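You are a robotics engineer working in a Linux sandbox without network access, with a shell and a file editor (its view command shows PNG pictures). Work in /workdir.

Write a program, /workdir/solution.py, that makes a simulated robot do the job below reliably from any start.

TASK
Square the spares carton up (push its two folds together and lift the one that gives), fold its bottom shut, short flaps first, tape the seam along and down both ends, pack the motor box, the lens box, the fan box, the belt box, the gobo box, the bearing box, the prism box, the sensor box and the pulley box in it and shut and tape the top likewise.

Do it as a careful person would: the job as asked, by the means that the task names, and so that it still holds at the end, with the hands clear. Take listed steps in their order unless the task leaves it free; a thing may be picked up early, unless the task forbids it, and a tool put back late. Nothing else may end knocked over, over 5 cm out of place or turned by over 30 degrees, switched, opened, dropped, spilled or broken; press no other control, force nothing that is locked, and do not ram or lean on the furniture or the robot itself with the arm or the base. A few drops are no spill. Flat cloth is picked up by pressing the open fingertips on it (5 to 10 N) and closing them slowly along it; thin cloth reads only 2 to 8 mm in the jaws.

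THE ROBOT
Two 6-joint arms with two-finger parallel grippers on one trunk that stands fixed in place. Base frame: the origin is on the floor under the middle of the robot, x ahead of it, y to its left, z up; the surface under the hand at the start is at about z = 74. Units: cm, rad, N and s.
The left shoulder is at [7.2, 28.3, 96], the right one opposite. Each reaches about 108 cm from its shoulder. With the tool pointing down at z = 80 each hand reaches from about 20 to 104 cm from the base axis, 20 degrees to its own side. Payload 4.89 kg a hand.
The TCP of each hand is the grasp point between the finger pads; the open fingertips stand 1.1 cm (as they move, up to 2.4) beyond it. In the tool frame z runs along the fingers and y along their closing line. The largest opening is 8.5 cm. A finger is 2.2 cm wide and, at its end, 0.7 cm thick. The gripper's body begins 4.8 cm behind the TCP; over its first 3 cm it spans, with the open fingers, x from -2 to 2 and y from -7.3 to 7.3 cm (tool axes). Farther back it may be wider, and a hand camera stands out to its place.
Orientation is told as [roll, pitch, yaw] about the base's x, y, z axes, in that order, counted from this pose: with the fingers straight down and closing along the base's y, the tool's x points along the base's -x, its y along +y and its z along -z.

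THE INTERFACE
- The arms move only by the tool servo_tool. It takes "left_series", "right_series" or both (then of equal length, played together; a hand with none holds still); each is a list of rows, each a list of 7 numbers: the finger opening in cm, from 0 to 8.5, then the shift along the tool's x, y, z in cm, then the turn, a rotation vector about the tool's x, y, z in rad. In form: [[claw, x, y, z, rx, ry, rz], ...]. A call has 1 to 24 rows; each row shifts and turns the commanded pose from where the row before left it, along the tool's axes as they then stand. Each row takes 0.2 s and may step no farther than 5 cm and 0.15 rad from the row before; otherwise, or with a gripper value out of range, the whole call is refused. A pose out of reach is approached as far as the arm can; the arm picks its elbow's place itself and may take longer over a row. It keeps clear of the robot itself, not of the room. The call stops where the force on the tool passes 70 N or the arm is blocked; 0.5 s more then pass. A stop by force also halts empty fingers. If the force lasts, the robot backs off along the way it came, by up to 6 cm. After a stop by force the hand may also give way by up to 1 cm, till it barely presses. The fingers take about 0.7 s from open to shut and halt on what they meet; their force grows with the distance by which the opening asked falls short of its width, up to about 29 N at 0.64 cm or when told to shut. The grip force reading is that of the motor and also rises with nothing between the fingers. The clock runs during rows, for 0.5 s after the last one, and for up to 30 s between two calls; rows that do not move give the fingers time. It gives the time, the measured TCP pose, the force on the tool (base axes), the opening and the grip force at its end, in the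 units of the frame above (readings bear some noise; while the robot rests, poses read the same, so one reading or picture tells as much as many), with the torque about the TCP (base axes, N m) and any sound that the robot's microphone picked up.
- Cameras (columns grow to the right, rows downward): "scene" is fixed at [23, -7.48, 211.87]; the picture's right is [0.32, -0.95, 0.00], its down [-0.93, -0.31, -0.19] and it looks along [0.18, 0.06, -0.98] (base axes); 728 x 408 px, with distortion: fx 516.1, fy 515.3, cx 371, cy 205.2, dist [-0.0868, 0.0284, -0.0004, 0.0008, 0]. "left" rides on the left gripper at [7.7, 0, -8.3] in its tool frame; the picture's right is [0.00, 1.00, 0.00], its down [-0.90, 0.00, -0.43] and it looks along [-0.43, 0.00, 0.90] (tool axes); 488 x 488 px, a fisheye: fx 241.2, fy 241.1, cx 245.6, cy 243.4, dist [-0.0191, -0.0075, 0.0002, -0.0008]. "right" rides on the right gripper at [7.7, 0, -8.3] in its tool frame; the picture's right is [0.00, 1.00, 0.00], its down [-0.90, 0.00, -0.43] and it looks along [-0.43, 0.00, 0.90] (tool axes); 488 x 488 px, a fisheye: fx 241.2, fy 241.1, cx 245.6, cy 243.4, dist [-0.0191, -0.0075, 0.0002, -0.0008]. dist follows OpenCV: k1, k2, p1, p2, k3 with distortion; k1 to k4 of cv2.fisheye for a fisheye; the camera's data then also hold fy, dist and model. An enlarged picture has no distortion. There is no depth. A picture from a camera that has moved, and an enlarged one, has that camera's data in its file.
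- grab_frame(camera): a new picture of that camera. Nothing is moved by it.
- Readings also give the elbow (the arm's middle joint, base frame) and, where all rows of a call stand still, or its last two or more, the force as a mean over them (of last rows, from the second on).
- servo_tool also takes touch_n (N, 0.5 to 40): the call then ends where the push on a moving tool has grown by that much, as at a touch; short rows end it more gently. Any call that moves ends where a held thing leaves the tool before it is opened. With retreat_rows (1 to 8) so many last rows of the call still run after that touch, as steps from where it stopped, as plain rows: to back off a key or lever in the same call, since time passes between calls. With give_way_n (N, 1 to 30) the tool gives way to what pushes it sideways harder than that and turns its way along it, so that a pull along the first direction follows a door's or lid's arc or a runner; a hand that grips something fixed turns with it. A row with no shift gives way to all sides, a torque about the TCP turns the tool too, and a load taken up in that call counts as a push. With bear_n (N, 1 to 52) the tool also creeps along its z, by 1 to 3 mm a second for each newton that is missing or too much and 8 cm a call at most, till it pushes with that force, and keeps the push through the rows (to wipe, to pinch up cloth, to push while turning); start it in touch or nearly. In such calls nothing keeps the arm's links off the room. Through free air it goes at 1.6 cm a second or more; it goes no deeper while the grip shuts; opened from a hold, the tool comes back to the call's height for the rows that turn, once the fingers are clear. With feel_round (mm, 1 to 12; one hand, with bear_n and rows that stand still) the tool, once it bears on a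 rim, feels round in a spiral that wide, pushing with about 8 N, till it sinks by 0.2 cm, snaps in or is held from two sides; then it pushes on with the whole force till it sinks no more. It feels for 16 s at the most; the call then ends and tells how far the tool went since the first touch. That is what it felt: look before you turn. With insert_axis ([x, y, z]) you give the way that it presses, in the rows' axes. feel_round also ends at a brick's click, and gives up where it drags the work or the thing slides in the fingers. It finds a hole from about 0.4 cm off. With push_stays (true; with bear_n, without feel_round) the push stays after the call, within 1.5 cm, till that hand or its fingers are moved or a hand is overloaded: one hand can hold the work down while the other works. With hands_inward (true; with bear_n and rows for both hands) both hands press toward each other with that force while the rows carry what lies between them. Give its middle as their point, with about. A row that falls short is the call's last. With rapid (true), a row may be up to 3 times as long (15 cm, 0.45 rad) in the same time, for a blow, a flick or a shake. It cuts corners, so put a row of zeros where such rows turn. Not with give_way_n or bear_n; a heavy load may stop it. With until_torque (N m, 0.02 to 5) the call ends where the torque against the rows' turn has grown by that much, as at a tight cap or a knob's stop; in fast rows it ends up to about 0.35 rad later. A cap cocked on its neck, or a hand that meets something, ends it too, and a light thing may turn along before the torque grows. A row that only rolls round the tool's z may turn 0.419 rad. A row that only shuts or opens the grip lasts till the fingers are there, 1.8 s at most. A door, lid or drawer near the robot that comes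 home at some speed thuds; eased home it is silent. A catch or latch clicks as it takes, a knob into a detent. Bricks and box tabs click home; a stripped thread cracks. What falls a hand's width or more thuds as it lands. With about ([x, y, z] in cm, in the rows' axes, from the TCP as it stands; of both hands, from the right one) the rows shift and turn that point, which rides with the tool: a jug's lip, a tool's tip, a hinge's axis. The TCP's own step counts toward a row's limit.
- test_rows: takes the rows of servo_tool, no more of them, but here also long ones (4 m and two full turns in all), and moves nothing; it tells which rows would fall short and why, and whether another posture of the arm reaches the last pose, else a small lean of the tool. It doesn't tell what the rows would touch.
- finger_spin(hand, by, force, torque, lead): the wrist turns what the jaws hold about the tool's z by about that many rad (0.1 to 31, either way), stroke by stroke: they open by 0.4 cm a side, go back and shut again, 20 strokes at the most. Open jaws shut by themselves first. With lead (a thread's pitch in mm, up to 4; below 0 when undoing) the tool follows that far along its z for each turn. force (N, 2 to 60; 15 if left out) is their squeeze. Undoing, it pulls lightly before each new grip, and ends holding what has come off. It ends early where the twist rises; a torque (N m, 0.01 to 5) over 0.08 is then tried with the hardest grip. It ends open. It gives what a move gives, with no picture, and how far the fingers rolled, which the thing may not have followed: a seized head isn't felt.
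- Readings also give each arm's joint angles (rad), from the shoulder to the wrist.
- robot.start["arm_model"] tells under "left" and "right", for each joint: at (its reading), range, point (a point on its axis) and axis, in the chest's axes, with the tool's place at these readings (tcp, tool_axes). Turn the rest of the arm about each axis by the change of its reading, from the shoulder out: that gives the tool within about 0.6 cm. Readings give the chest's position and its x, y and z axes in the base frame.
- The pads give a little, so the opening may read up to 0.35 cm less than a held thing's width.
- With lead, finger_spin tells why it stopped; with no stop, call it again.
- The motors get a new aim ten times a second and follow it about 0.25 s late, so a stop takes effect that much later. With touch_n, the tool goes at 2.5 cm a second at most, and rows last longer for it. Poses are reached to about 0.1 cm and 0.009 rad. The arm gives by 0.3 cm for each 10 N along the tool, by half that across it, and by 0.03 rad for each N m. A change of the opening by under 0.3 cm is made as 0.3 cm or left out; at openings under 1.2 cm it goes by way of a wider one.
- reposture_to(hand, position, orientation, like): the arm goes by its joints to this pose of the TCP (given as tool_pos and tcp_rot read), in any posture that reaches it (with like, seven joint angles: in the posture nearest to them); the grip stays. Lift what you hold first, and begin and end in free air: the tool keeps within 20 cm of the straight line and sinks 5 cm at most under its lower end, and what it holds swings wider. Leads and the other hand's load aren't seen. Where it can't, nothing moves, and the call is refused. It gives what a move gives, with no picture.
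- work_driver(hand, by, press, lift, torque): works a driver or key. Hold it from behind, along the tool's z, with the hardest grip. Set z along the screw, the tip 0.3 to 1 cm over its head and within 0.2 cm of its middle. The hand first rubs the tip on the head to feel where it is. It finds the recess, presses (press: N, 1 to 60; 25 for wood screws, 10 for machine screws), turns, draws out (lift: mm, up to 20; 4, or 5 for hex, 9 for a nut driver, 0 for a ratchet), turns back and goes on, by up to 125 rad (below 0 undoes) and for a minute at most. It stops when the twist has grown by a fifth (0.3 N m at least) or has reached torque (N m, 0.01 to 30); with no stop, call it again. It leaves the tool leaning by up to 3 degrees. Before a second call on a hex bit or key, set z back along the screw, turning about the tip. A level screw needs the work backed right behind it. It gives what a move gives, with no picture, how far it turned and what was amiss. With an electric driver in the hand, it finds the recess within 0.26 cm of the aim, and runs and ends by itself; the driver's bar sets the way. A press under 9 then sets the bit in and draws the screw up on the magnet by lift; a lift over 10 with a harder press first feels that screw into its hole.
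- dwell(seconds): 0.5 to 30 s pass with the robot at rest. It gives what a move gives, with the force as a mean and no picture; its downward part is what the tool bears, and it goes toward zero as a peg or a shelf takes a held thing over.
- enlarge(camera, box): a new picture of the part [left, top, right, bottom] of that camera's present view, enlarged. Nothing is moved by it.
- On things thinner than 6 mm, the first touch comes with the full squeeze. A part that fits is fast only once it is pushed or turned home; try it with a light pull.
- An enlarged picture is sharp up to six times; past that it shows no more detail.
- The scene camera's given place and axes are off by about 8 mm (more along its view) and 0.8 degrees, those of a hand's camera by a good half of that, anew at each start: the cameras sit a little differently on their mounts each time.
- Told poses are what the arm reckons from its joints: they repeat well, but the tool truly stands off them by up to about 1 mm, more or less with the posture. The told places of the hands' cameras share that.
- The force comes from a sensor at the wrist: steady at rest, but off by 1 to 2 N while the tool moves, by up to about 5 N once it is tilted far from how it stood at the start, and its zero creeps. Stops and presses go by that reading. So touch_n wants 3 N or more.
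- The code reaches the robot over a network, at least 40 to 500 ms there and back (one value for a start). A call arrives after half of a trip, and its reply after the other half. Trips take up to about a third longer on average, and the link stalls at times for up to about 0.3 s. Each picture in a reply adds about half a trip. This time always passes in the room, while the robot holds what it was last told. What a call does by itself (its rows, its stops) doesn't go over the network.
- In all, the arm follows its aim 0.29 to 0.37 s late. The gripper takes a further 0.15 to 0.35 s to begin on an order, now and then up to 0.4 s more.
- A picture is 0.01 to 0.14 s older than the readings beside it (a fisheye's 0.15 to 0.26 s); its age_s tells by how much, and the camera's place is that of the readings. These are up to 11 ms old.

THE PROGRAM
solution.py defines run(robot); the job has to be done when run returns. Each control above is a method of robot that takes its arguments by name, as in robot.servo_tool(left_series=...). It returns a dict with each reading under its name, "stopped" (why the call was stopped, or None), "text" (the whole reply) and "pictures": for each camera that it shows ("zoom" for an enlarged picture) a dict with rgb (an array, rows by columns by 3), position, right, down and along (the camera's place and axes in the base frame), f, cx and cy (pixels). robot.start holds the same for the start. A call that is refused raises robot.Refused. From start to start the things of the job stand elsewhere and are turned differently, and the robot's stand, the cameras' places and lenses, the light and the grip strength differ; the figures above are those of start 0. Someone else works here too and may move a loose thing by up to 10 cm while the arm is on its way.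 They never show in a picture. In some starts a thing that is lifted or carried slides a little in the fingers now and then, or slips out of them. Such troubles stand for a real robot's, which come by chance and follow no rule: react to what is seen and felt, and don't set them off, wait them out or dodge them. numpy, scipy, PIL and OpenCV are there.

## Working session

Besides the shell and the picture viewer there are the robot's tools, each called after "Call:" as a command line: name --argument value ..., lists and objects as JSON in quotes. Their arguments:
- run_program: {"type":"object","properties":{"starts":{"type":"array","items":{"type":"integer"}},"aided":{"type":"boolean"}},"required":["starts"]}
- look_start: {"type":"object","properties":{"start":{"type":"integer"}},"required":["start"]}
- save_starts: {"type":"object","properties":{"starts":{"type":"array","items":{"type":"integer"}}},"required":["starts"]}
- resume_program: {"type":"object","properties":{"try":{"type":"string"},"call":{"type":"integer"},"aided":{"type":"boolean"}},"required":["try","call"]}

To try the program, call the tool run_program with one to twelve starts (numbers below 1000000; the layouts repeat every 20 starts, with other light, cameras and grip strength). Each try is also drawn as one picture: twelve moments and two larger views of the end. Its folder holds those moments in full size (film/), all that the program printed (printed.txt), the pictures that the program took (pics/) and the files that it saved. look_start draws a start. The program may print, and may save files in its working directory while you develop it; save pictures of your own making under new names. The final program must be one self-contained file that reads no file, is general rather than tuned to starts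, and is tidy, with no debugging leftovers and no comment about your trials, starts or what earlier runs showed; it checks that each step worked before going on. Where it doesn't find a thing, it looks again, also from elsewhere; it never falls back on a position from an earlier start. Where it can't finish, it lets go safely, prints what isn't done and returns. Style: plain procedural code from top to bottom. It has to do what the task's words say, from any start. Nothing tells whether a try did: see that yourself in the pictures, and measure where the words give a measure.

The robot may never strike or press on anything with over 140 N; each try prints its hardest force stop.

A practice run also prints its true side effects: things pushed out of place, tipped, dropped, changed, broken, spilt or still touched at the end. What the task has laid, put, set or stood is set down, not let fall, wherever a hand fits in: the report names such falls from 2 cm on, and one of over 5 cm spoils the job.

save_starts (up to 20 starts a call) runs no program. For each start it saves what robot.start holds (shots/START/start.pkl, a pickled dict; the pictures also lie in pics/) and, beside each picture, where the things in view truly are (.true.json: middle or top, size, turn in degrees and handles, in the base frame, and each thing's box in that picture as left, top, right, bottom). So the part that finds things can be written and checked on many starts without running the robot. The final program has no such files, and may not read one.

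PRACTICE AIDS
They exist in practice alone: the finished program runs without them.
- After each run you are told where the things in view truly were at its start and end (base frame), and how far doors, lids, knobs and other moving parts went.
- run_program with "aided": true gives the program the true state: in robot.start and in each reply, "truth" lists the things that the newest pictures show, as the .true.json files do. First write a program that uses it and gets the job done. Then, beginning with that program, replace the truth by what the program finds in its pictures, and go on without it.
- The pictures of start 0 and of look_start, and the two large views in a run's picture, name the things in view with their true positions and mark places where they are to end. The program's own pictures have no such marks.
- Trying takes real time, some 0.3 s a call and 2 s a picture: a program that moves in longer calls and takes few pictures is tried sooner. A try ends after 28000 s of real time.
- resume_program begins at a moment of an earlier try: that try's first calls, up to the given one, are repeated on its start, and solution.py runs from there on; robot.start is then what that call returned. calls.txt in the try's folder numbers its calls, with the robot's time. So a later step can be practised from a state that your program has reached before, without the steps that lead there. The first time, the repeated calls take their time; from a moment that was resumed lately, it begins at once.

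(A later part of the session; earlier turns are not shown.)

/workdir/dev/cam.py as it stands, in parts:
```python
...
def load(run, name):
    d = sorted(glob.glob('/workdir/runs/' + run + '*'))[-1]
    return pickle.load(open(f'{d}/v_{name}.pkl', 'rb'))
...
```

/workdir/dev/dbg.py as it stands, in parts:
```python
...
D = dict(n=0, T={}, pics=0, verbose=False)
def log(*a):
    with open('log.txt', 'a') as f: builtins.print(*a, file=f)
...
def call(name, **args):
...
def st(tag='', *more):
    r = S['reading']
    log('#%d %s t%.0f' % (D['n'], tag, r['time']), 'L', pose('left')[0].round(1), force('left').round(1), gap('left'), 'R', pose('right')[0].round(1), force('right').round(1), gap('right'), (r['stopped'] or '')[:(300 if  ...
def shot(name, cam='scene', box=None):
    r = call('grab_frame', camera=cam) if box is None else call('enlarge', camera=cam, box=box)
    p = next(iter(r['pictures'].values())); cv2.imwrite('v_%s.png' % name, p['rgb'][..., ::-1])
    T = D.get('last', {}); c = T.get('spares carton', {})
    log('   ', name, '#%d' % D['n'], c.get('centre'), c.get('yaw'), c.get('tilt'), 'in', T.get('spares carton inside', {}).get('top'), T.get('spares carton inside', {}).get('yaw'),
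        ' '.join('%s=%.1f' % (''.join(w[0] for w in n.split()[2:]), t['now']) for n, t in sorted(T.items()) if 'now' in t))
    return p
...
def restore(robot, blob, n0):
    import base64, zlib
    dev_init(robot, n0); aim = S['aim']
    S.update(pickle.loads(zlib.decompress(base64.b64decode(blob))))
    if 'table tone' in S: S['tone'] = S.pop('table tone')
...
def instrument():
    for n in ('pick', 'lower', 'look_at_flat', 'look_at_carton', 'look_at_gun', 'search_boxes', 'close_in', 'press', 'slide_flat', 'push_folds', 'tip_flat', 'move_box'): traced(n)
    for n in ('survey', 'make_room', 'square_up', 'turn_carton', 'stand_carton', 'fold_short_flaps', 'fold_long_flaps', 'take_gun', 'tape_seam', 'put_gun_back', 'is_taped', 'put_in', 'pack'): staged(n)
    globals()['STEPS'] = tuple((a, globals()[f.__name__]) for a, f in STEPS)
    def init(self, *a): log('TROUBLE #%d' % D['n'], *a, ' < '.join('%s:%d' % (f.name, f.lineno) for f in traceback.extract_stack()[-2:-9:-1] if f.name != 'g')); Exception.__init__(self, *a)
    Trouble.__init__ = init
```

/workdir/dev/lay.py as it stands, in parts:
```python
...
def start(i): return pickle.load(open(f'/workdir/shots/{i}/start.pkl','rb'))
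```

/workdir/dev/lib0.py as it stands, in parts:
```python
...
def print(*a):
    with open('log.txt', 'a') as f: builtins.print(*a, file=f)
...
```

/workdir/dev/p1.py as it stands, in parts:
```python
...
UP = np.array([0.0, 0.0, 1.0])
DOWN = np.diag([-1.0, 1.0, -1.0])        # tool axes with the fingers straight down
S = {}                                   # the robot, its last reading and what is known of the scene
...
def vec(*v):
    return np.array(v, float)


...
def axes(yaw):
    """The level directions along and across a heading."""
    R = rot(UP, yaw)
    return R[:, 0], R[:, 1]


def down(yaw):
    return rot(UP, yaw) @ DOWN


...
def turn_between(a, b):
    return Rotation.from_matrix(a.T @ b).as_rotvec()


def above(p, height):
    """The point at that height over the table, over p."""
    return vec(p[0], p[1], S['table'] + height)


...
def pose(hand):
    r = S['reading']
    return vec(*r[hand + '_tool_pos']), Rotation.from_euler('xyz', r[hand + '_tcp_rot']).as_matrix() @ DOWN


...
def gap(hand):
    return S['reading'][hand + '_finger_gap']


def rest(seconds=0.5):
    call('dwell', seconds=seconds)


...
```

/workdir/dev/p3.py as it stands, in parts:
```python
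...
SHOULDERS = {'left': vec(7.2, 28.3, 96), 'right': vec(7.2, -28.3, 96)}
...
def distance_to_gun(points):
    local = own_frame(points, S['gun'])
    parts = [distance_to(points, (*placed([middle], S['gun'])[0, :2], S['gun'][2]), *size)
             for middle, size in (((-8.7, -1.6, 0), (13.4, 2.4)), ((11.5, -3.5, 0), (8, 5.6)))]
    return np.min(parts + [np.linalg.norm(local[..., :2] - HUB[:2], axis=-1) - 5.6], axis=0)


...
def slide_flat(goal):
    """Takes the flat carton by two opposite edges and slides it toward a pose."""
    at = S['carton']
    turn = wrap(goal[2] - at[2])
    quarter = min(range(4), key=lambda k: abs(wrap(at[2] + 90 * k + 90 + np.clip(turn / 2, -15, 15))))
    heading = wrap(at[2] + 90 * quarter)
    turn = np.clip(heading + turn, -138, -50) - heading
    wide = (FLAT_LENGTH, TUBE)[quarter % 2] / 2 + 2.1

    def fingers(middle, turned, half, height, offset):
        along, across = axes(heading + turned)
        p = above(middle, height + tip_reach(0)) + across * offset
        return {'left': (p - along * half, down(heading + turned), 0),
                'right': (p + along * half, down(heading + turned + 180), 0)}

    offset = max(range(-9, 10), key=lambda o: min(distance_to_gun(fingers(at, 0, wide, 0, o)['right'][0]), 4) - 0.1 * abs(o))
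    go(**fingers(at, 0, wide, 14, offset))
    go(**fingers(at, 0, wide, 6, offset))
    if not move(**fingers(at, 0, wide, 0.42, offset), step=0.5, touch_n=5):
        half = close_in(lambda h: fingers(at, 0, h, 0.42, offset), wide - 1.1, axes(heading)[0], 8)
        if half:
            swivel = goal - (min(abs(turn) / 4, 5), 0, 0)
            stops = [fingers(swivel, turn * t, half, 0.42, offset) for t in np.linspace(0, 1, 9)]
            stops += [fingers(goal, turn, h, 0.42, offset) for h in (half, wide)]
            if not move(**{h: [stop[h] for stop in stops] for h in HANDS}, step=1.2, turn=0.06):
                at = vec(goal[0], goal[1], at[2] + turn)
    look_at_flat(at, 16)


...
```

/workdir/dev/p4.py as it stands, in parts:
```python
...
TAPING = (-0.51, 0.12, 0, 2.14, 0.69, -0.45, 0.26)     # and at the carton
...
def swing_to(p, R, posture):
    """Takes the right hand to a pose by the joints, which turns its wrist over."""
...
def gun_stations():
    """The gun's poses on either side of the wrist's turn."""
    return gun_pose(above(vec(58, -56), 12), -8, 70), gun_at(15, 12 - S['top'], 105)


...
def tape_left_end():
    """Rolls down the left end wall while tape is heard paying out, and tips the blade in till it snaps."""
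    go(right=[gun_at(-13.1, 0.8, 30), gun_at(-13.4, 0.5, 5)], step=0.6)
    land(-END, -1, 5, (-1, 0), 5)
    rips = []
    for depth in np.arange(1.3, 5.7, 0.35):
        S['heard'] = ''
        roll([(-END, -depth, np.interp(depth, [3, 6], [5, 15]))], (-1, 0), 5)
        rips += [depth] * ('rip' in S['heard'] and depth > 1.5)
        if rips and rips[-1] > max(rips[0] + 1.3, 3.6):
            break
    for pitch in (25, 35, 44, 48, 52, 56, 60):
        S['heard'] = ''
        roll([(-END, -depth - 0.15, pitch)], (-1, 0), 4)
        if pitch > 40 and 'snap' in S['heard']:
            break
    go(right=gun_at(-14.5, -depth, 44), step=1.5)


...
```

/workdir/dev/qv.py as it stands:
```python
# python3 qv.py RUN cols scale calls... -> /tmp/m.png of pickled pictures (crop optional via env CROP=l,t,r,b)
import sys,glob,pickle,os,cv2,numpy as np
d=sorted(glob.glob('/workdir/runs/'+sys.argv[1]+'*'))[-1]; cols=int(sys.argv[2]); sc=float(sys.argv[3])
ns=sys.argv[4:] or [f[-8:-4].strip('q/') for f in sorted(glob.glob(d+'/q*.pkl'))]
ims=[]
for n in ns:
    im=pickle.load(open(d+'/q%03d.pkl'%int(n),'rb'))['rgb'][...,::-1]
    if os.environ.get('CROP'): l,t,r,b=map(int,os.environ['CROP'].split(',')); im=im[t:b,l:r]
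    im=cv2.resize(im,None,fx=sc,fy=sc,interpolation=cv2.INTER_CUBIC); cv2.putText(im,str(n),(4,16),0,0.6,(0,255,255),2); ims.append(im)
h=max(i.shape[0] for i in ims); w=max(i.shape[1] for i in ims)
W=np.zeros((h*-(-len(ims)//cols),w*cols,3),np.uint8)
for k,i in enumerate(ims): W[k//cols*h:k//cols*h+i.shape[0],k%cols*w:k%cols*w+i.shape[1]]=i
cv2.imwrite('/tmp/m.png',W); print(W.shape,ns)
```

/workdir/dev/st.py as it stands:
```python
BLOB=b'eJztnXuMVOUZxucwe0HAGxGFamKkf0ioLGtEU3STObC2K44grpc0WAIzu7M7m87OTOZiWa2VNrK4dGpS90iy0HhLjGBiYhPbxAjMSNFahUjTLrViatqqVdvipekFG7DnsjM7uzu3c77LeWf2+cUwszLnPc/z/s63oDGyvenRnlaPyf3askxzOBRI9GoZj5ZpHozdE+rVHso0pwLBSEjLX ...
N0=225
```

View /tmp/m.png

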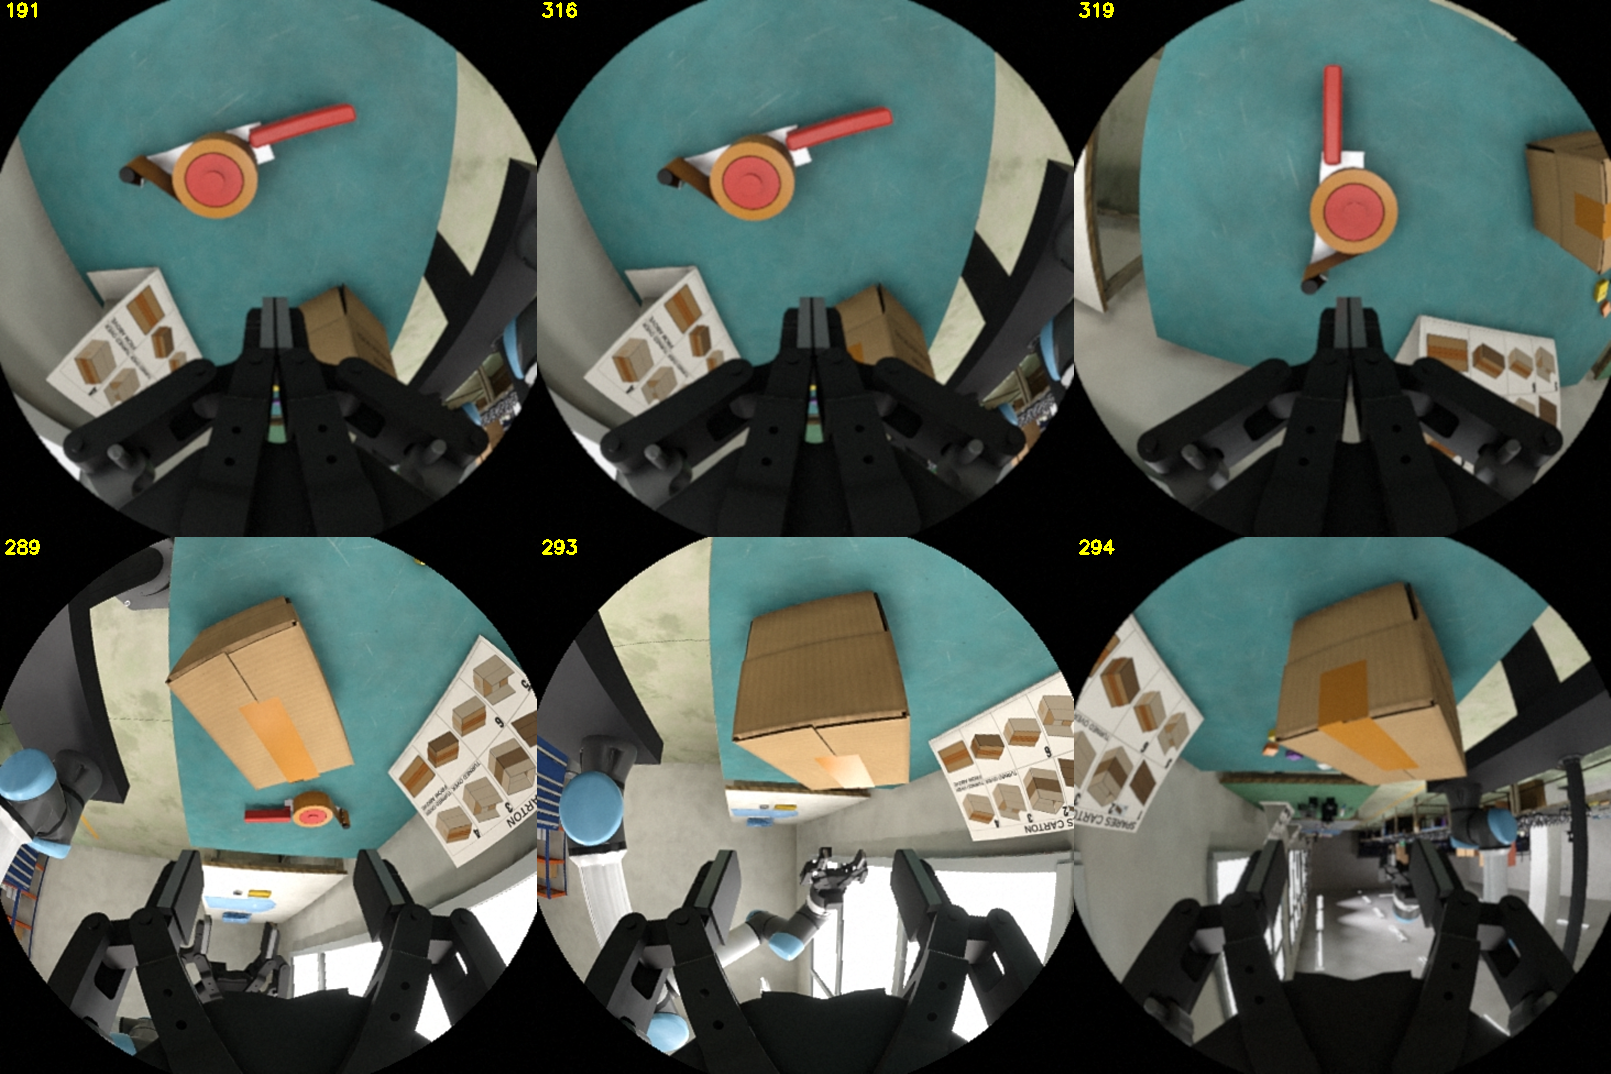

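```bash
cd /workdir/dev; cat rs.py; python3 - <<'E'
import re
s=open('p4.py').read()
s=s.replace("""        rips += [depth] * ('rip' in S['heard'] and depth > 1.5)
""","""        if 'rip' in S['heard'] and depth > 1.5:
            rips.append(depth)
""")
open('p4.py','w').write(s)
E
python3 rs.py 068_start108 take_gun1; cat > t2.py <<'E'
def run(robot):
    restore(robot, BLOB, N0); instrument()
    try:
        def show(tag):
            shot(tag, 'right'); g = D['last'].get('tape gun') or [t for n, t in D['last'].items() if 'gun' in n or 'tape' in n]
            log(tag, g, pose('right'))
        show('a')
        swing_to(*gun_stations()[1], TAPING)
        show('b')
        shot('c')
        log([t for n, t in D['last'].items() if 'gun' in n or 'tape' in n])
    except Exception: log(traceback.format_exc())
E
./mk.sh p1.py p2.py p3.py p4.py p5.py dbg.py st.py t2.py; grep N0 st.py | cut -c1-50
```

```text
# python3 rs.py RUN TAG -> st.py with BLOB, N0 ; prints the call to resume at
import sys,glob,zlib,base64,re
d=sorted(glob.glob('/workdir/runs/'+sys.argv[1]+'*'))[-1]
n=int(re.findall(r'== %s at #(\d+)'%sys.argv[2],open(d+'/log.txt').read())[-1])
open('/workdir/dev/st.py','w').write('BLOB=%r\nN0=%d\n'%(base64.b64encode(zlib.compress(open(d+'/state_%s.pkl'%sys.argv[2],'rb').read())),n)); print(d,n)
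/workdir/runs/068_start108 200
BLOB=b'eJztnH1sG/UZx+06TkLTlrZi0IqNjReNENSupWigKsw
N0=200
```

Call:
resume_program --try "068_start108" --call 200 --aided true

```text
start 108: the program ran to its end; ended at 369 s after 4 calls; force stops 0; side effects: sp carton back bottom is still touched; sp carton front bottom is still touched; sp gun is still touched; picture: runs/069_start108/film.png
truly, at the start (base frame, cm): spares carton middle [56.0, -12.6, 74.2], turned -56.0 degrees; motor box middle [53.6, 5.3, 75.8], turned 22.0 degrees; spares carton inside top [52.5, -14.9, 81.8], turned -56.0 degrees; lens box middle [57.5, 33.3, 75.6], turned 26.0 degrees; fan box middle [54.9, 18.3, 75.2], turned 149.0 degrees; belt box middle [72.6, 11.2, 75.1], turned -65.0 degrees; gobo box middle [78.3, 0.4, 75.0], turned 72.0 degrees; bearing box middle [46.5, 9.0, 75.4], turned 140.0 degrees; prism box middle [62.6, 6.3, 75.5], turned -172.0 degrees; sensor box middle [73.2, 24.6, 75.0], turned -26.0 degrees; pulley box middle [47.0, 16.2, 75.3], turned 175.0 degrees; spares carton back wall middle [64.4, -25.0, 75.1], turned to 178.0 degrees (shut 90.0, open 0.0); spares carton back bottom flap middle [57.2, -29.8, 75.1], turned to 0.0 degrees (shut 90.0, open 0.0); spares carton right bottom flap middle [59.5, -32.5, 74.4], turned to -0.0 degrees (shut 90.0, open 0.0); spares carton back top flap middle [71.5, -20.2, 75.1], turned to 0.0 degrees (shut 90.0, open 0.0); spares carton front bottom flap middle [48.8, -17.4, 74.2], turned to 0.0 degrees (shut 90.0, open 0.0)
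truly, at the end (base frame, cm): spares carton middle [44.4, -19.1, 86.4], turned -54.0 degrees; motor box middle [48.3, 23.6, 75.8], turned 36.0 degrees; spares carton inside top [50.6, -14.6, 90.6], turned -54.0 degrees; lens box middle [57.5, 33.3, 75.6], turned 26.0 degrees; fan box middle [54.9, 18.3, 75.2], turned 149.0 degrees; belt box middle [68.7, 14.6, 75.1], turned -55.0 degrees; gobo box middle [66.8, 29.1, 75.0], turned 35.0 degrees; bearing box middle [39.6, 14.6, 75.4], turned 125.0 degrees; prism box middle [63.4, 21.0, 75.5], turned 125.0 degrees; sensor box middle [73.2, 24.6, 75.0], turned -26.0 degrees; pulley box middle [47.0, 16.2, 75.3], turned 175.0 degrees; spares carton left bottom flap middle [46.4, -8.9, 90.8], turned to 90.0 degrees (shut 90.0, open 0.0); spares carton left wall middle [44.2, -5.8, 86.4], turned to 88.1 degrees (shut 90.0, open 0.0); spares carton front bottom flap middle [47.5, -16.9, 91.2], turned to 90.3 degrees (shut 90.0, open 0.0); red tape gun middle [64.2, -33.8, 97.9], turned 108.0 degrees; spares carton back bottom flap middle [54.0, -12.8, 91.2], turned to 90.3 degrees (shut 90.0, open 0.0)
truly, parts that move: spares carton back wall turns from 90 (shut) to 0 (open) degrees: 178 at the start, 69.8 to 178 on the way, 91.9 at the end; spares carton back bottom flap turns from 90 (shut) to 0 (open) degrees: 0 at the start, 0 to 90.3 on the way, 90.3 at the end; spares carton right bottom flap turns from 90 (shut) to 0 (open) degrees: -0 at the start, -0 to 92.4 on the way, 90 at the end; spares carton back top flap turns from 90 (shut) to 0 (open) degrees: 0 at the start, 0 to 0 on the way, 0 at the end; spares carton front bottom flap turns from 90 (shut) to 0 (open) degrees: 0 at the start, 0 to 90.4 on the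 way, 90.3 at the end; spares carton left top flap turns from 90 (shut) to 0 (open) degrees: 0 at the start, 0 to 0 on the way, 0 at the end; spares carton left wall turns from 90 (shut) to 0 (open) degrees: 2 at the start, 2 to 110.2 on the way, 88.1 at the end; spares carton front top flap turns from 90 (shut) to 0 (open) degrees: 0 at the start, 0 to 0 on the way, 0 at the end
```

```bash
cd /workdir/dev; cat ../runs/069_start108/log.txt | cut -c1-700; python3 qv.py 069_start108 3 1.1
```

```text
    a #201 [44.4, -19.1, 86.4] -54.0 90 in [50.6, -14.6, 90.6] -54.0 bbf=90.3 fbf=90.3 lbf=90.0 lw=88.1
a [{'name': 'red tape gun', 'centre': [58.0, -55.8, 100.7], 'size': [30.7, 12.5, 5.8], 'yaw': 4.0, 'tilt': 94, 'foot_top_z': [84.0, 117.4], 'handles': [[53.2, -55.8, 108.9]]}] (array([ 54.73, -55.5 , 104.77]), array([[-0.34,  0.93,  0.14],
       [ 0.05, -0.13,  0.99],
       [ 0.94,  0.34, -0.  ]]))
    b #203 [44.4, -19.1, 86.4] -54.0 90 in [50.6, -14.6, 90.6] -54.0 bbf=90.3 fbf=90.3 lbf=90.0 lw=88.1
b [{'name': 'red tape gun', 'centre': [64.2, -33.8, 97.9], 'size': [30.7, 12.5, 5.8], 'yaw': 108.0, 'tilt': 94, 'foot_top_z': [81.3, 114.6], 'handles': [[64.1, -34.8, 107.4]]}] (array([ 63.84, -33.58, 103.21]), array([[ 0.14,  0.55,  0.82],
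       [-0.21, -0.79,  0.57],
       [ 0.97, -0.26,  0.  ]]))
    c #204 [44.4, -19.1, 86.4] -54.0 90 in [50.6, -14.6, 90.6] -54.0 bbf=90.3 fbf=90.3 lbf=90.0 lw=88.1
[{'name': 'red tape gun', 'centre': [64.2, -33.8, 97.9], 'size': [30.7, 12.5, 5.8], 'yaw': 108.0, 'tilt': 94, 'foot_top_z': [81.3, 114.6], 'handles': [[64.1, -34.8, 107.4]]}]
(537, 2403, 3) ['201', '203', '204']
```

View /tmp/m.png

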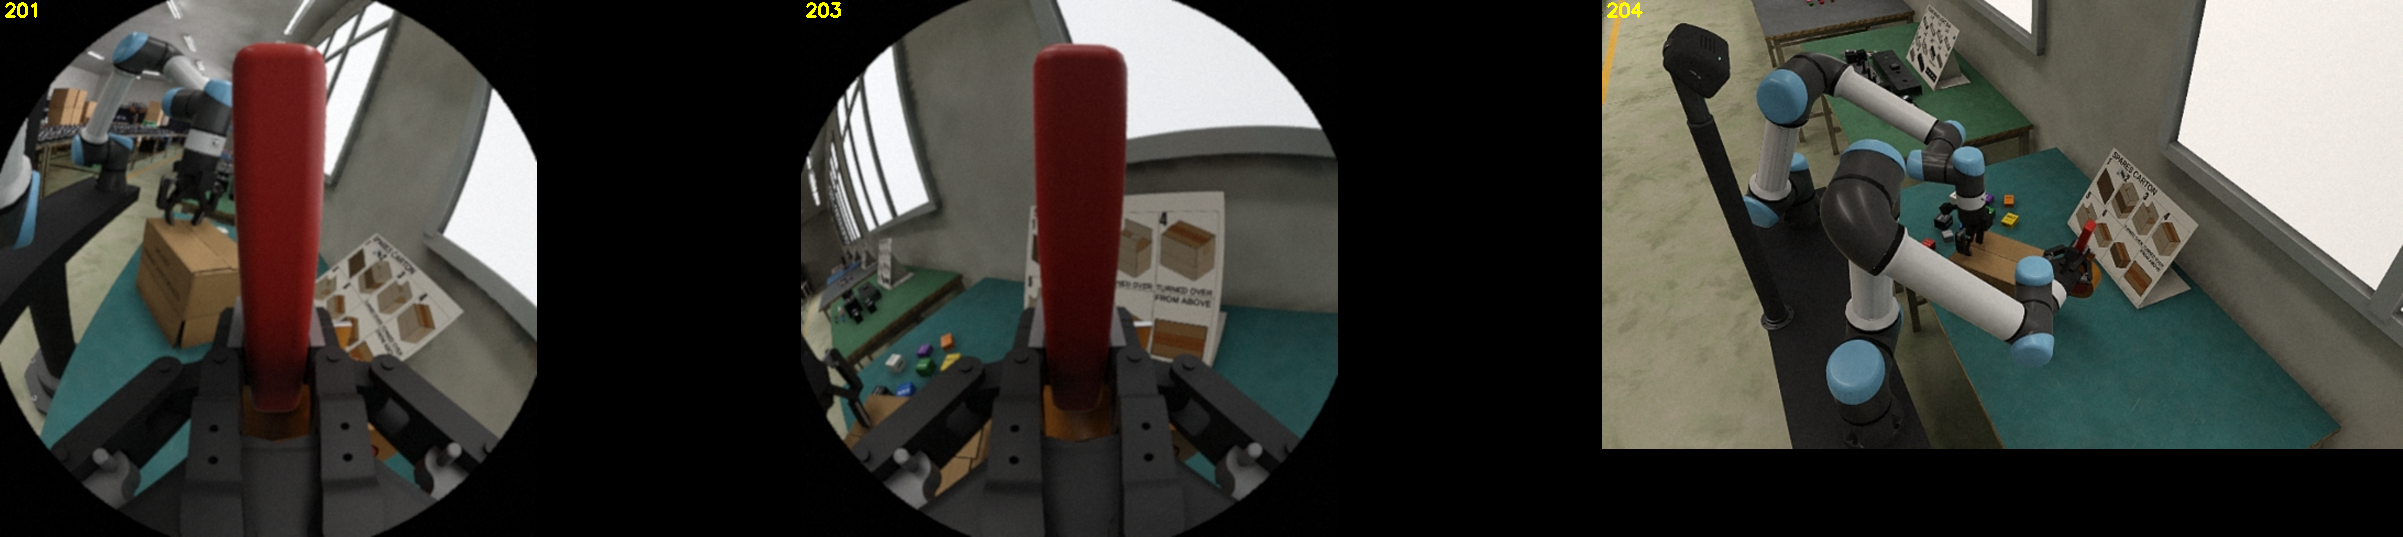

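```bash
cd /workdir/dev; python3 - <<'E'
s=open('p3.py').read()
s=s.replace("""    offset = max(range(-9, 10), key=lambda o: min(distance_to_gun(fingers(at, 0, wide, 0, o)['right'][0]), 4) - 0.1 * abs(o))
""","""    def elbow_room(offset):
        p = fingers(at, 0, wide, 0, offset)['right'][0]
        return min(distance_to_gun(p), 4) + 0.3 * min(np.linalg.norm((p - SHOULDERS['right'])[:2]), 25) - 0.1 * abs(offset)

    offset = max(range(-9, 10), key=elbow_room)
""")
open('p3.py','w').write(s)
E
cat > gp.py <<'E'
def gunshot(tag):
    if S['moved']: rest()
    call('grab_frame', camera='right'); g = D.get('last', {}).get('red tape gun')
    if g:
        p, R = pose('right')
        log('   gun', tag, '#%d' % D['n'], 'centre', (vec(*g['centre']) - p) @ R @ DOWN, 'handle', (vec(*g['handles'][0]) - p) @ R @ DOWN, g['tilt'], gap('right'), S['reading']['right_grasp_force'])
def around(name, before, after):
    f = globals()[name]
    def g(*a, **k):
        if before: gunshot('before ' + name)
        r = f(*a, **k)
        if after: gunshot('after ' + name)
        return r
    globals()[name] = g
_grip = grip
def grip(hand, opening):
    _grip(hand, opening)
    if hand == 'right' and opening == 0: gunshot('grip')
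around('take_gun', 0, 1); around('tape_right_end', 1, 0); around('put_gun_back', 1, 0)
E
./mk.sh p1.py p2.py p3.py p4.py p5.py dbg.py gp.py tf.py
```

```text
(no output)
```

Call:
run_program --starts '[118]' --aided true

```text
start 118: the program ran to its end; ended at 189 s after 122 calls; force stops 0; side effects: none; picture: runs/070_start118/film.png
truly, at the start (base frame, cm): spares carton middle [41.3, -6.6, 74.2], turned -120.0 degrees; motor box middle [64.5, 0.8, 75.8], turned -85.0 degrees; spares carton inside top [37.7, -4.5, 81.8], turned -120.0 degrees; lens box middle [43.5, 36.9, 75.6], turned 169.0 degrees; fan box middle [61.6, 10.4, 75.2], turned -98.0 degrees; belt box middle [48.5, 16.5, 75.1], turned 165.0 degrees; gobo box middle [56.5, 20.3, 75.0], turned 97.0 degrees; bearing box middle [41.7, 13.7, 75.4], turned -9.0 degrees; prism box middle [36.6, 25.2, 75.5], turned -95.0 degrees; sensor box middle [76.5, 16.7, 75.0], turned 31.0 degrees; pulley box middle [49.8, 24.3, 75.3], turned -32.0 degrees; spares carton left top flap middle [50.2, -7.8, 74.8], turned to 0.0 degrees (shut 90.0, open 0.0); spares carton front top flap middle [48.7, -11.0, 74.2], turned to 0.0 degrees (shut 90.0, open 0.0); carton leaflet middle [83.1, -10.7, 87.3], turned -85.0 degrees; spares carton back top flap middle [41.1, -23.9, 75.1], turned to 0.0 degrees (shut 90.0, open 0.0); spares carton left wall middle [43.1, -3.6, 74.8], turned to 2.0 degrees (shut 90.0, open 0.0)
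truly, at the end (base frame, cm): motor box middle [68.8, 21.0, 75.8], turned -55.0 degrees; spares carton inside top [37.7, -4.5, 81.8], turned -120.0 degrees; lens box middle [43.5, 36.9, 75.6], turned 169.0 degrees; fan box middle [63.1, 14.7, 75.2], turned -54.0 degrees; belt box middle [48.5, 16.5, 75.1], turned 165.0 degrees; gobo box middle [56.5, 20.3, 75.0], turned 97.0 degrees; bearing box middle [41.7, 13.7, 75.4], turned -9.0 degrees; prism box middle [36.6, 25.2, 75.5], turned -95.0 degrees; sensor box middle [76.5, 16.7, 75.0], turned 31.0 degrees; pulley box middle [49.8, 24.3, 75.3], turned -32.0 degrees; spares carton back wall middle [33.7, -19.6, 75.1], turned to 178.0 degrees (shut 90.0, open 0.0); spares carton back top flap middle [41.1, -23.9, 75.1], turned to 0.0 degrees (shut 90.0, open 0.0); spares carton left bottom flap middle [36.0, 0.6, 74.8], turned to 0.0 degrees (shut 90.0, open 0.0); spares carton right wall middle [31.9, -22.6, 74.4], turned to 2.0 degrees (shut 90.0, open 0.0); spares carton right top flap middle [39.0, -26.8, 74.4], turned to -0.0 degrees (shut 90.0, open 0.0); spares carton front bottom flap middle [33.8, -2.3, 74.2], turned to 0.0 degrees (shut 90.0, open 0.0)
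truly, parts that move: spares carton left top flap turns from 90 (shut) to 0 (open) degrees: 0 at the start, 0 to 0 on the way, 0 at the end; spares carton front top flap turns from 90 (shut) to 0 (open) degrees: 0 at the start, 0 to 0 on the way, 0 at the end; spares carton back top flap turns from 90 (shut) to 0 (open) degrees: 0 at the start, 0 to 0 on the way, 0 at the end; spares carton left wall turns from 90 (shut) to 0 (open) degrees: 2 at the start, 2 to 2 on the way, 2 at the end; spares carton left bottom flap turns from 90 (shut) to 0 (open) degrees: 0 at the start, 0 to 0 on the way, 0 at the end; spares carton right top flap turns from 90 (shut) to 0 (open) degrees: -0 at the start, -0 to -0 on the way, -0 at the end; spares carton front bottom flap turns from 90 (shut) to 0 (open) degrees: 0 at the start, 0 to 0 on the way, 0 at the end; spares carton back wall turns from 90 (shut) to 0 (open) degrees: 178 at the start, 178 to 178 on the way, 178 at the end
Stopped because the flat carton could not be brought to the middle. Not done: making room, squaring the carton up, shutting and taping the bottom, turning the carton upright, packing the boxes, shutting and taping the top.
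```

```bash
cd /workdir; cat runs/070_start118/log.txt | cut -c1-330 | tail -32; sed -n 92,104p runs/070_start118/calls.txt; ls runs | grep -E "start(18|38|118)$"
```

```text
== survey1 at #33 t48 mine [  37.04  -13.3  -120.54] true [41.3, -6.6, 74.2] -120.0 0 in [37.7, -4.5, 81.8] -120.0 bw=178
     table 73.94
  pick('fan', 0) #42 -> (np.float64(-98.77433142101603), 4.5)
  lower(-55, 0, 4.5) #45 -> -0.08249999999999602
  move_box('fan',) #48 -> None
  pick('motor', 0) #55 -> (np.float64(-85.23134161901305), 4.6)
  lower(-55, 0, 4.6) #58 -> -0.03499999999999659
  move_box('motor',) #61 -> None
  look_at_flat() #66 -> [  37.29  -13.21 -121.53]
#70 SHORT t115 L [53.1  1.2 78.1] [0.1 0.  0.2] 0.0 R [ 31.7 -34.   78.6] [0.7 0.5 0.1] 0.0   the left hand fell short {'left': array([53.2,  1.2, 76.8]), 'right': array([ 31.6, -33.9,  76.8])} [0.499, 0.606, 0.0, 1.787, 2.393, 1.576, -1.62]
  look_at_flat(16,) #75 -> [  37.29  -13.2  -121.34]
  slide_flat() #75 -> None
#79 SHORT t128 L [53.1  1.3 77.6] [ 0.1 -0.4  0. ] 0.0 R [ 31.7 -33.9  78.2] [ 0.8 -0.4  0.5] 0.0   the left hand fell short {'left': array([53.1,  1.3, 76.8]), 'right': array([ 31.7, -33.9,  76.8])} [0.496, 0.613, 0.0, 1.789, 2.398, 1.571, -1.62]
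  look_at_flat(16,) #84 -> [  37.29  -13.14 -121.53]
  slide_flat() #84 -> None
#88 SHORT t142 L [53.2  1.3 78.2] [-0.1 -0.3 -0.1] 0.0 R [ 31.6 -33.8  78.6] [ 1.  -0.1  0.4] 0.0   the left hand fell short {'left': array([53.2,  1.3, 76.8]), 'right': array([ 31.6, -33.8,  76.8])} [0.494, 0.602, 0.0, 1.787, 2.389, 1.566, -1.628]
  look_at_flat(16,) #93 -> [  37.29  -13.09 -121.59]
  slide_flat() #93 -> None
#97 SHORT t154 L [53.2  1.3 78.1] [ 0.3 -0.2 -0.1] 0.0 R [ 31.6 -33.8  78.5] [0.9 0.2 0.6] 0.0   the left hand fell short {'left': array([53.2,  1.3, 76.8]), 'right': array([ 31.6, -33.8,  76.8])} [0.494, 0.604, 0.0, 1.791, 2.396, 1.569, -1.632]
  look_at_flat(16,) #102 -> [  37.29  -13.15 -121.44]
  slide_flat() #102 -> None
#106 SHORT t168 L [53.1  1.2 77.7] [-0.2  0.  -0.1] 0.0 R [ 31.7 -33.9  78.4] [0.9 0.  0.3] 0.0   the left hand fell short {'left': array([53.2,  1.3, 76.8]), 'right': array([ 31.7, -33.9,  76.8])} [0.497, 0.609, 0.0, 1.791, 2.403, 1.573, -1.618]
  look_at_flat(16,) #111 -> [  37.29  -13.14 -121.55]
  slide_flat() #111 -> None
#115 SHORT t181 L [53.3  1.2 78.1] [ 0.5 -0.8  0.2] 0.0 R [ 31.6 -33.8  78.5] [1.  0.1 0.5] 0.0   the left hand fell short {'left': array([53.2,  1.3, 76.8]), 'right': array([ 31.6, -33.8,  76.8])} [0.496, 0.606, 0.0, 1.784, 2.389, 1.573, -1.623]
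  look_at_flat(16,) #120 -> [  37.24  -13.09 -121.53]
  slide_flat() #120 -> None
TROUBLE #120 the flat carton could not be brought to the middle make_room:859 < run:1404 < run:1525 < <module>:74 < _run_code:88 < _run_module_as_main:203
END #122
92 147.2 s grab_frame
93 147.4 s grab_frame
94 149.7 s servo_tool
95 150.8 s servo_tool
96 153.4 s servo_tool
97 154.5 s dwell
98 156.7 s servo_tool
99 158.8 s servo_tool
100 160.0 s dwell
101 160.1 s grab_frame
102 160.3 s grab_frame
103 162.5 s servo_tool
104 163.7 s servo_tool
068_start118
070_start118
```

View /workdir/runs/070_start118/film.png

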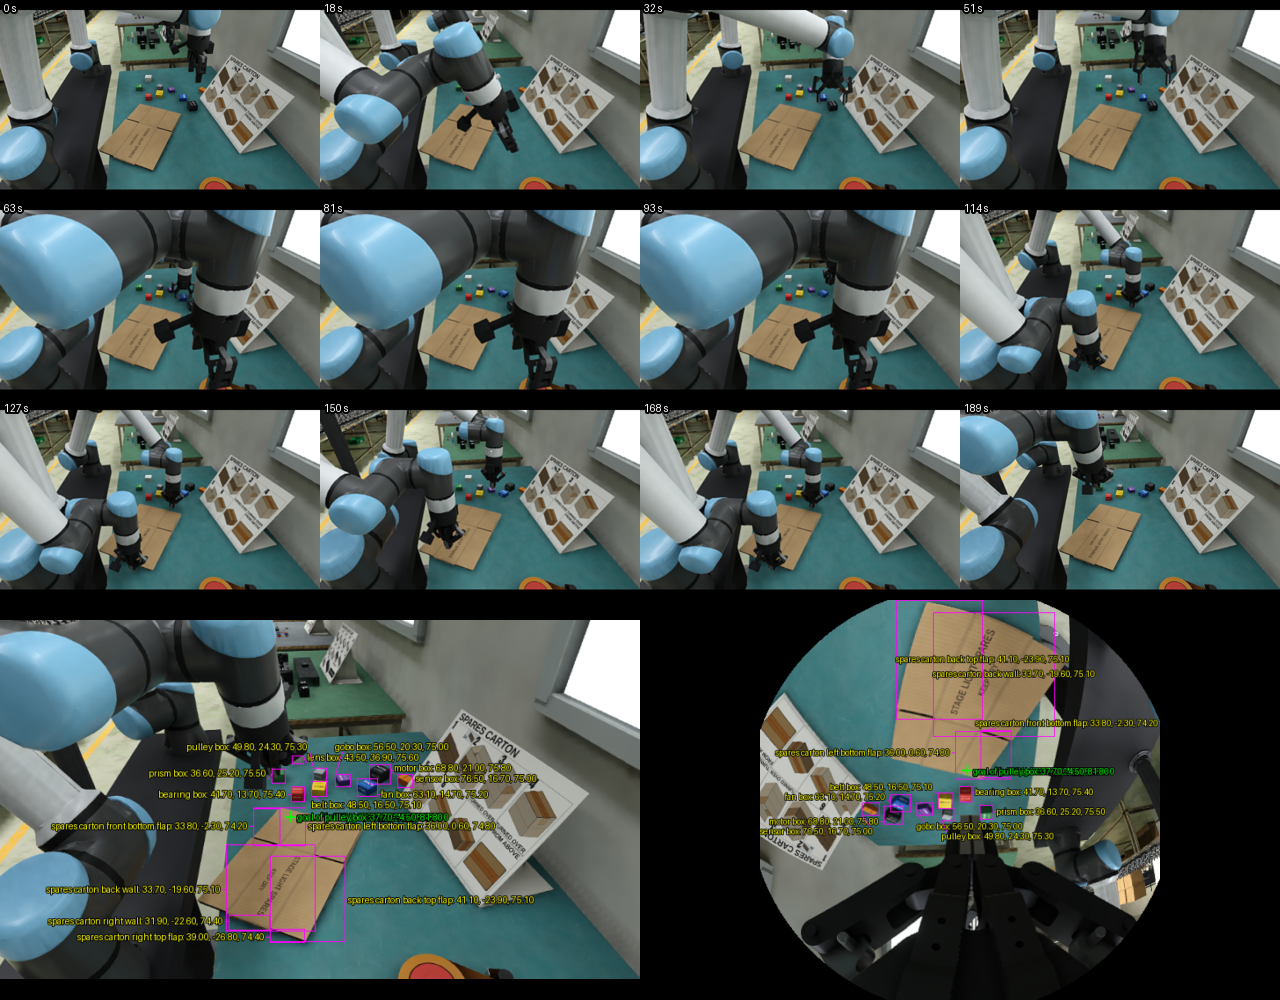

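```bash
cd /workdir/dev; cat dry.py | head -70; python3 rs.py 070_start118 survey1; sed -i 's/^N0=.*/N0=69/' st.py; cat > t2.py <<'E'
def run(robot):
    restore(robot, BLOB, N0); instrument()
    try:
        rest(); st(); log(S['reading']['right_joint angles'], S['reading']['right_elbow'])
        at = vec(37.29, -13.2, -121.5)
        along, across = axes(at[2])
        p0, R0 = pose('right')
        def rows(way):
            a, out = (p0, R0), []
            for b in way:
                out.append([0, *[float(v) for v in (*a[1].T @ (b[0] - a[0]), *turn_between(a[1], b[1]))]]); a = b
            return out
        for o in (6, 9):
            for spin in (0, 180):
                p = above(at, 2.8) + across * o + along * 20.6
                R = down(at[2] + 180 - spin)
                r = call('test_rows', right_series=rows([(p + UP * 10, down(at[2] + 180 - spin / 2)), (p + UP * 10, R), (p + UP * 3, R), (p, R)]))
                log(o, spin, p, r['text'][:700])
    except Exception: log(traceback.format_exc())
E
./mk.sh p1.py p2.py p3.py p4.py p5.py dbg.py st.py t2.py; cd ..; grep -l "== make_room1" runs/*/log.txt | sed 's/.*start//; s/\/.*//' | awk '{print $1%20}' | sort -n | uniq -c | tr '\n' ' '
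```

```text
import pickle,numpy as np
for f in ('p1.py','p2.py','p3.py','p4.py'): exec(open('/workdir/dev/'+f).read())
np.set_printoptions(precision=2,suppress=True,linewidth=170)
Rot=Rotation; A=vec
exec(open('/workdir/dev/kin.py').read())
_st=pickle.load(open('/workdir/shots/19/start.pkl','rb'))
K=arm_setup(_st['arm_model'],np.array(_st['chest position']))
R0=DOWN; GRIP=A(-4.65,-1.67,-0.08)
_o=open('/workdir/dev/off.py').read(); exec(_o[_o.index('def caps'):])
S['table']=74.0; Q={h:K[h]['at'].copy() for h in HANDS}; GUN=[False]
def leaf(C):
    best=(99,'')
    for a,b,r,n in C:
        for t in np.linspace(0,1,6):
            p=a+(b-a)*t; dy=max(-47-p[1],p[1]-13,0)
            d2=segd(A(p[0],0,p[2]),A(p[0],1e-3,p[2]),A(68.5,0,74),A(78.2,0,100.5))
            inside=p[2]<100.5 and p[0]>68.5+(p[2]-74)*9.7/26.5
            best=min(best,((dy if inside and dy else -d2 if inside else np.hypot(dy,d2))-r,n))
    return best
def low(C): return min((min(a[2],b[2])-r-74,n) for a,b,r,n in C[3:] if n not in ('fing','nose'))
def trunk(C): return clear(C[4:],[(A(0,-36,88),A(0,36,88),8,'bar')])
def check(tag,**ways):
    ways={h:[w] if isinstance(w,tuple) else w for h,w in ways.items()}
    S['aim']={h:fk(K[h],Q[h])[:2] for h in HANDS}; S['opening']={h:0 for h in HANDS}
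    path,lead=plan(ways,2.5,0.1); W={}
    for i in range(1,len(lead)+1):
        for h in ways:
            q,ok=ik(K[h],*path[h][i][:2],Q[h]); W.setdefault(h+' jump',[]).append((-np.abs(q-Q[h]).max() if ok else -9,'')); Q[h]=q
        note(W,ways)
    show(tag,W,ways)
def note(W,hands):
    C={h:caps(h,Q[h],GUN[0] and h=='right') for h in HANDS}
    for h in hands:
        for n,f in (('self',selfclear),('leaf',leaf),('low',low)): W.setdefault(h+' '+n,[]).append(f(C[h]))
        W.setdefault(h+' lim',[]).append(margin(h,Q[h])); W.setdefault(h+' j5',[]).append((abs(np.sin(Q[h][4])),''))
    W.setdefault('both',[]).append(clear(C['left'][3:],C['right']))
def show(tag,W,hands):
    print('%-14s'%tag,'both %.1f %s'%min(W['both']))
    for h in hands: print('     ',h[0],' '.join('%s %.1f %s|'%(n,*min(W[h+' '+n])) for n in ('self','leaf','low','lim','j5','jump') if h+' '+n in W),Q[h])
def swing(tag,p,R,like):
    q,ok=ik(K['right'],p,R,np.delete(like,2)); q0=Q['right']; W={}; tr=[]
    for t in np.linspace(0,1,20): Q['right']=q0+(q-q0)*t; note(W,['right']); tr.append(fk(K['right'],Q['right'])[0])
    show(tag+('' if ok else ' BAD'),W,['right'])
/workdir/runs/070_start118 33
      1 0       1 1       1 2       1 3       2 4       1 5       1 6       1 7       2 8       1 9       1 10       2 11       1 12       2 13       2 14       1 15       1 16       1 17       1 19 
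```

Call:
resume_program --try "070_start118" --call 69 --aided true

```text
start 118: the program ran to its end; ended at 116 s after 5 calls; force stops 0; side effects: none; picture: runs/071_start118/film.png
truly, at the start (base frame, cm): spares carton middle [41.3, -6.6, 74.2], turned -120.0 degrees; motor box middle [64.5, 0.8, 75.8], turned -85.0 degrees; spares carton inside top [37.7, -4.5, 81.8], turned -120.0 degrees; lens box middle [43.5, 36.9, 75.6], turned 169.0 degrees; fan box middle [61.6, 10.4, 75.2], turned -98.0 degrees; belt box middle [48.5, 16.5, 75.1], turned 165.0 degrees; gobo box middle [56.5, 20.3, 75.0], turned 97.0 degrees; bearing box middle [41.7, 13.7, 75.4], turned -9.0 degrees; prism box middle [36.6, 25.2, 75.5], turned -95.0 degrees; sensor box middle [76.5, 16.7, 75.0], turned 31.0 degrees; pulley box middle [49.8, 24.3, 75.3], turned -32.0 degrees; spares carton left top flap middle [50.2, -7.8, 74.8], turned to 0.0 degrees (shut 90.0, open 0.0); spares carton front top flap middle [48.7, -11.0, 74.2], turned to 0.0 degrees (shut 90.0, open 0.0); carton leaflet middle [83.1, -10.7, 87.3], turned -85.0 degrees; spares carton back top flap middle [41.1, -23.9, 75.1], turned to 0.0 degrees (shut 90.0, open 0.0); spares carton left wall middle [43.1, -3.6, 74.8], turned to 2.0 degrees (shut 90.0, open 0.0)
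truly, at the end (base frame, cm): spares carton middle [41.3, -6.6, 74.2], turned -120.0 degrees; motor box middle [68.8, 21.0, 75.8], turned -55.0 degrees; spares carton inside top [37.7, -4.5, 81.8], turned -120.0 degrees; lens box middle [43.5, 36.9, 75.6], turned 169.0 degrees; fan box middle [63.1, 14.7, 75.2], turned -54.0 degrees; belt box middle [48.5, 16.5, 75.1], turned 165.0 degrees; gobo box middle [56.5, 20.3, 75.0], turned 97.0 degrees; bearing box middle [41.7, 13.7, 75.4], turned -9.0 degrees; prism box middle [36.6, 25.2, 75.5], turned -95.0 degrees; sensor box middle [76.5, 16.7, 75.0], turned 31.0 degrees; pulley box middle [49.8, 24.3, 75.3], turned -32.0 degrees; spares carton left top flap middle [50.2, -7.8, 74.8], turned to 0.0 degrees (shut 90.0, open 0.0); spares carton right top flap middle [39.0, -26.8, 74.4], turned to -0.0 degrees (shut 90.0, open 0.0); spares carton left wall middle [43.1, -3.6, 74.8], turned to 2.0 degrees (shut 90.0, open 0.0); spares carton right wall middle [31.9, -22.6, 74.4], turned to 2.0 degrees (shut 90.0, open 0.0); spares carton front top flap middle [48.7, -11.0, 74.2], turned to 0.0 degrees (shut 90.0, open 0.0)
truly, parts that move: spares carton left top flap turns from 90 (shut) to 0 (open) degrees: 0 at the start, 0 to 0 on the way, 0 at the end; spares carton front top flap turns from 90 (shut) to 0 (open) degrees: 0 at the start, 0 to 0 on the way, 0 at the end; spares carton back top flap turns from 90 (shut) to 0 (open) degrees: 0 at the start, 0 to 0 on the way, 0 at the end; spares carton left wall turns from 90 (shut) to 0 (open) degrees: 2 at the start, 2 to 2 on the way, 2 at the end; spares carton left bottom flap turns from 90 (shut) to 0 (open) degrees: 0 at the start, 0 to 0 on the way, 0 at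 the end; spares carton right top flap turns from 90 (shut) to 0 (open) degrees: -0 at the start, -0 to -0 on the way, -0 at the end; spares carton back wall turns from 90 (shut) to 0 (open) degrees: 178 at the start, 178 to 178 on the way, 178 at the end; spares carton right wall turns from 90 (shut) to 0 (open) degrees: 2 at the start, 2 to 2 on the way, 2 at the end
```

```bash
cd /workdir; cat runs/071_start118/log.txt | cut -c1-900; python3 -c "
import pickle
s=pickle.load(open('shots/19/start.pkl','rb'))
for j in s['arm_model']['right']['joints'] if 'joints' in s['arm_model']['right'] else s['arm_model']['right'].items(): print(j)"
```

```text
#70  t115 L [53.1  1.2 78.1] [0.1 0.  0.2] 0.0 R [ 31.7 -34.   78.6] [0.7 0.5 0.1] 0.0  
[-0.222, -0.075, 0.0, 2.786, 2.712, 1.569, -1.243] [3.11, -40.59, 138.4]
6 0 [ 31.64 -33.9   76.74] right hand would fall short: row 4 (row 4: the arm would meet the robot's body; short by 1.6 cm and 0.0 rad; no clear posture reaches the last pose from here; it does with the tool turned by [-0.14, -0.227, 0.0] rad about the base axes)
6 180 [ 31.64 -33.9   76.74] right hand would fall short: row 4 (row 4: the arm would meet the robot's body; short by 1.6 cm and 0.0 rad; no clear posture reaches the last pose from here; it does with the tool turned by [0.14, 0.227, 0.0] rad about the base axes)
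9 0 [ 34.2  -35.47  76.74] every row is in reach
9 180 [ 34.2  -35.47  76.74] every row is in reach
('at', [-0.23038, 0.06999, 0.0, 1.764, 1.83417, 1.5701, -0.23003])
('range', [[-2.96706, 2.96706], [-1.65806, 1.95477], [0.0, 0.0], [0.03491, 2.86234], [-1.15192, 4.76475], [-2.96706, 2.96706], [-3.05433, 3.05433]])
('point', [[6.0, -42.0, 0.0], [9.15, -28.56, 0.0], [9.15, -28.56, 0.0], [9.06, -42.0, 42.4], [45.91, -50.64, 32.2], [48.81, -38.27, 32.2], [58.54, -40.55, 22.2]])
('axis', [[0.0, 0.0, 1.0], [0.2283, 0.9736, 0.0], [0.0, 0.0, 0.0], [0.2283, 0.9736, 0.0], [-0.2283, -0.9736, 0.0], [-0.9736, 0.2283, -0.0001], [0.0002, 0.0006, -1.0]])
('slides', [False, False, False, False, False, False, False])
('tcp', [58.55, -40.54, 7.99])
('tool_axes', [[-1.0, 0.0002, -0.0002], [0.0002, 1.0, 0.0006], [0.0002, 0.0006, -1.0]])
```

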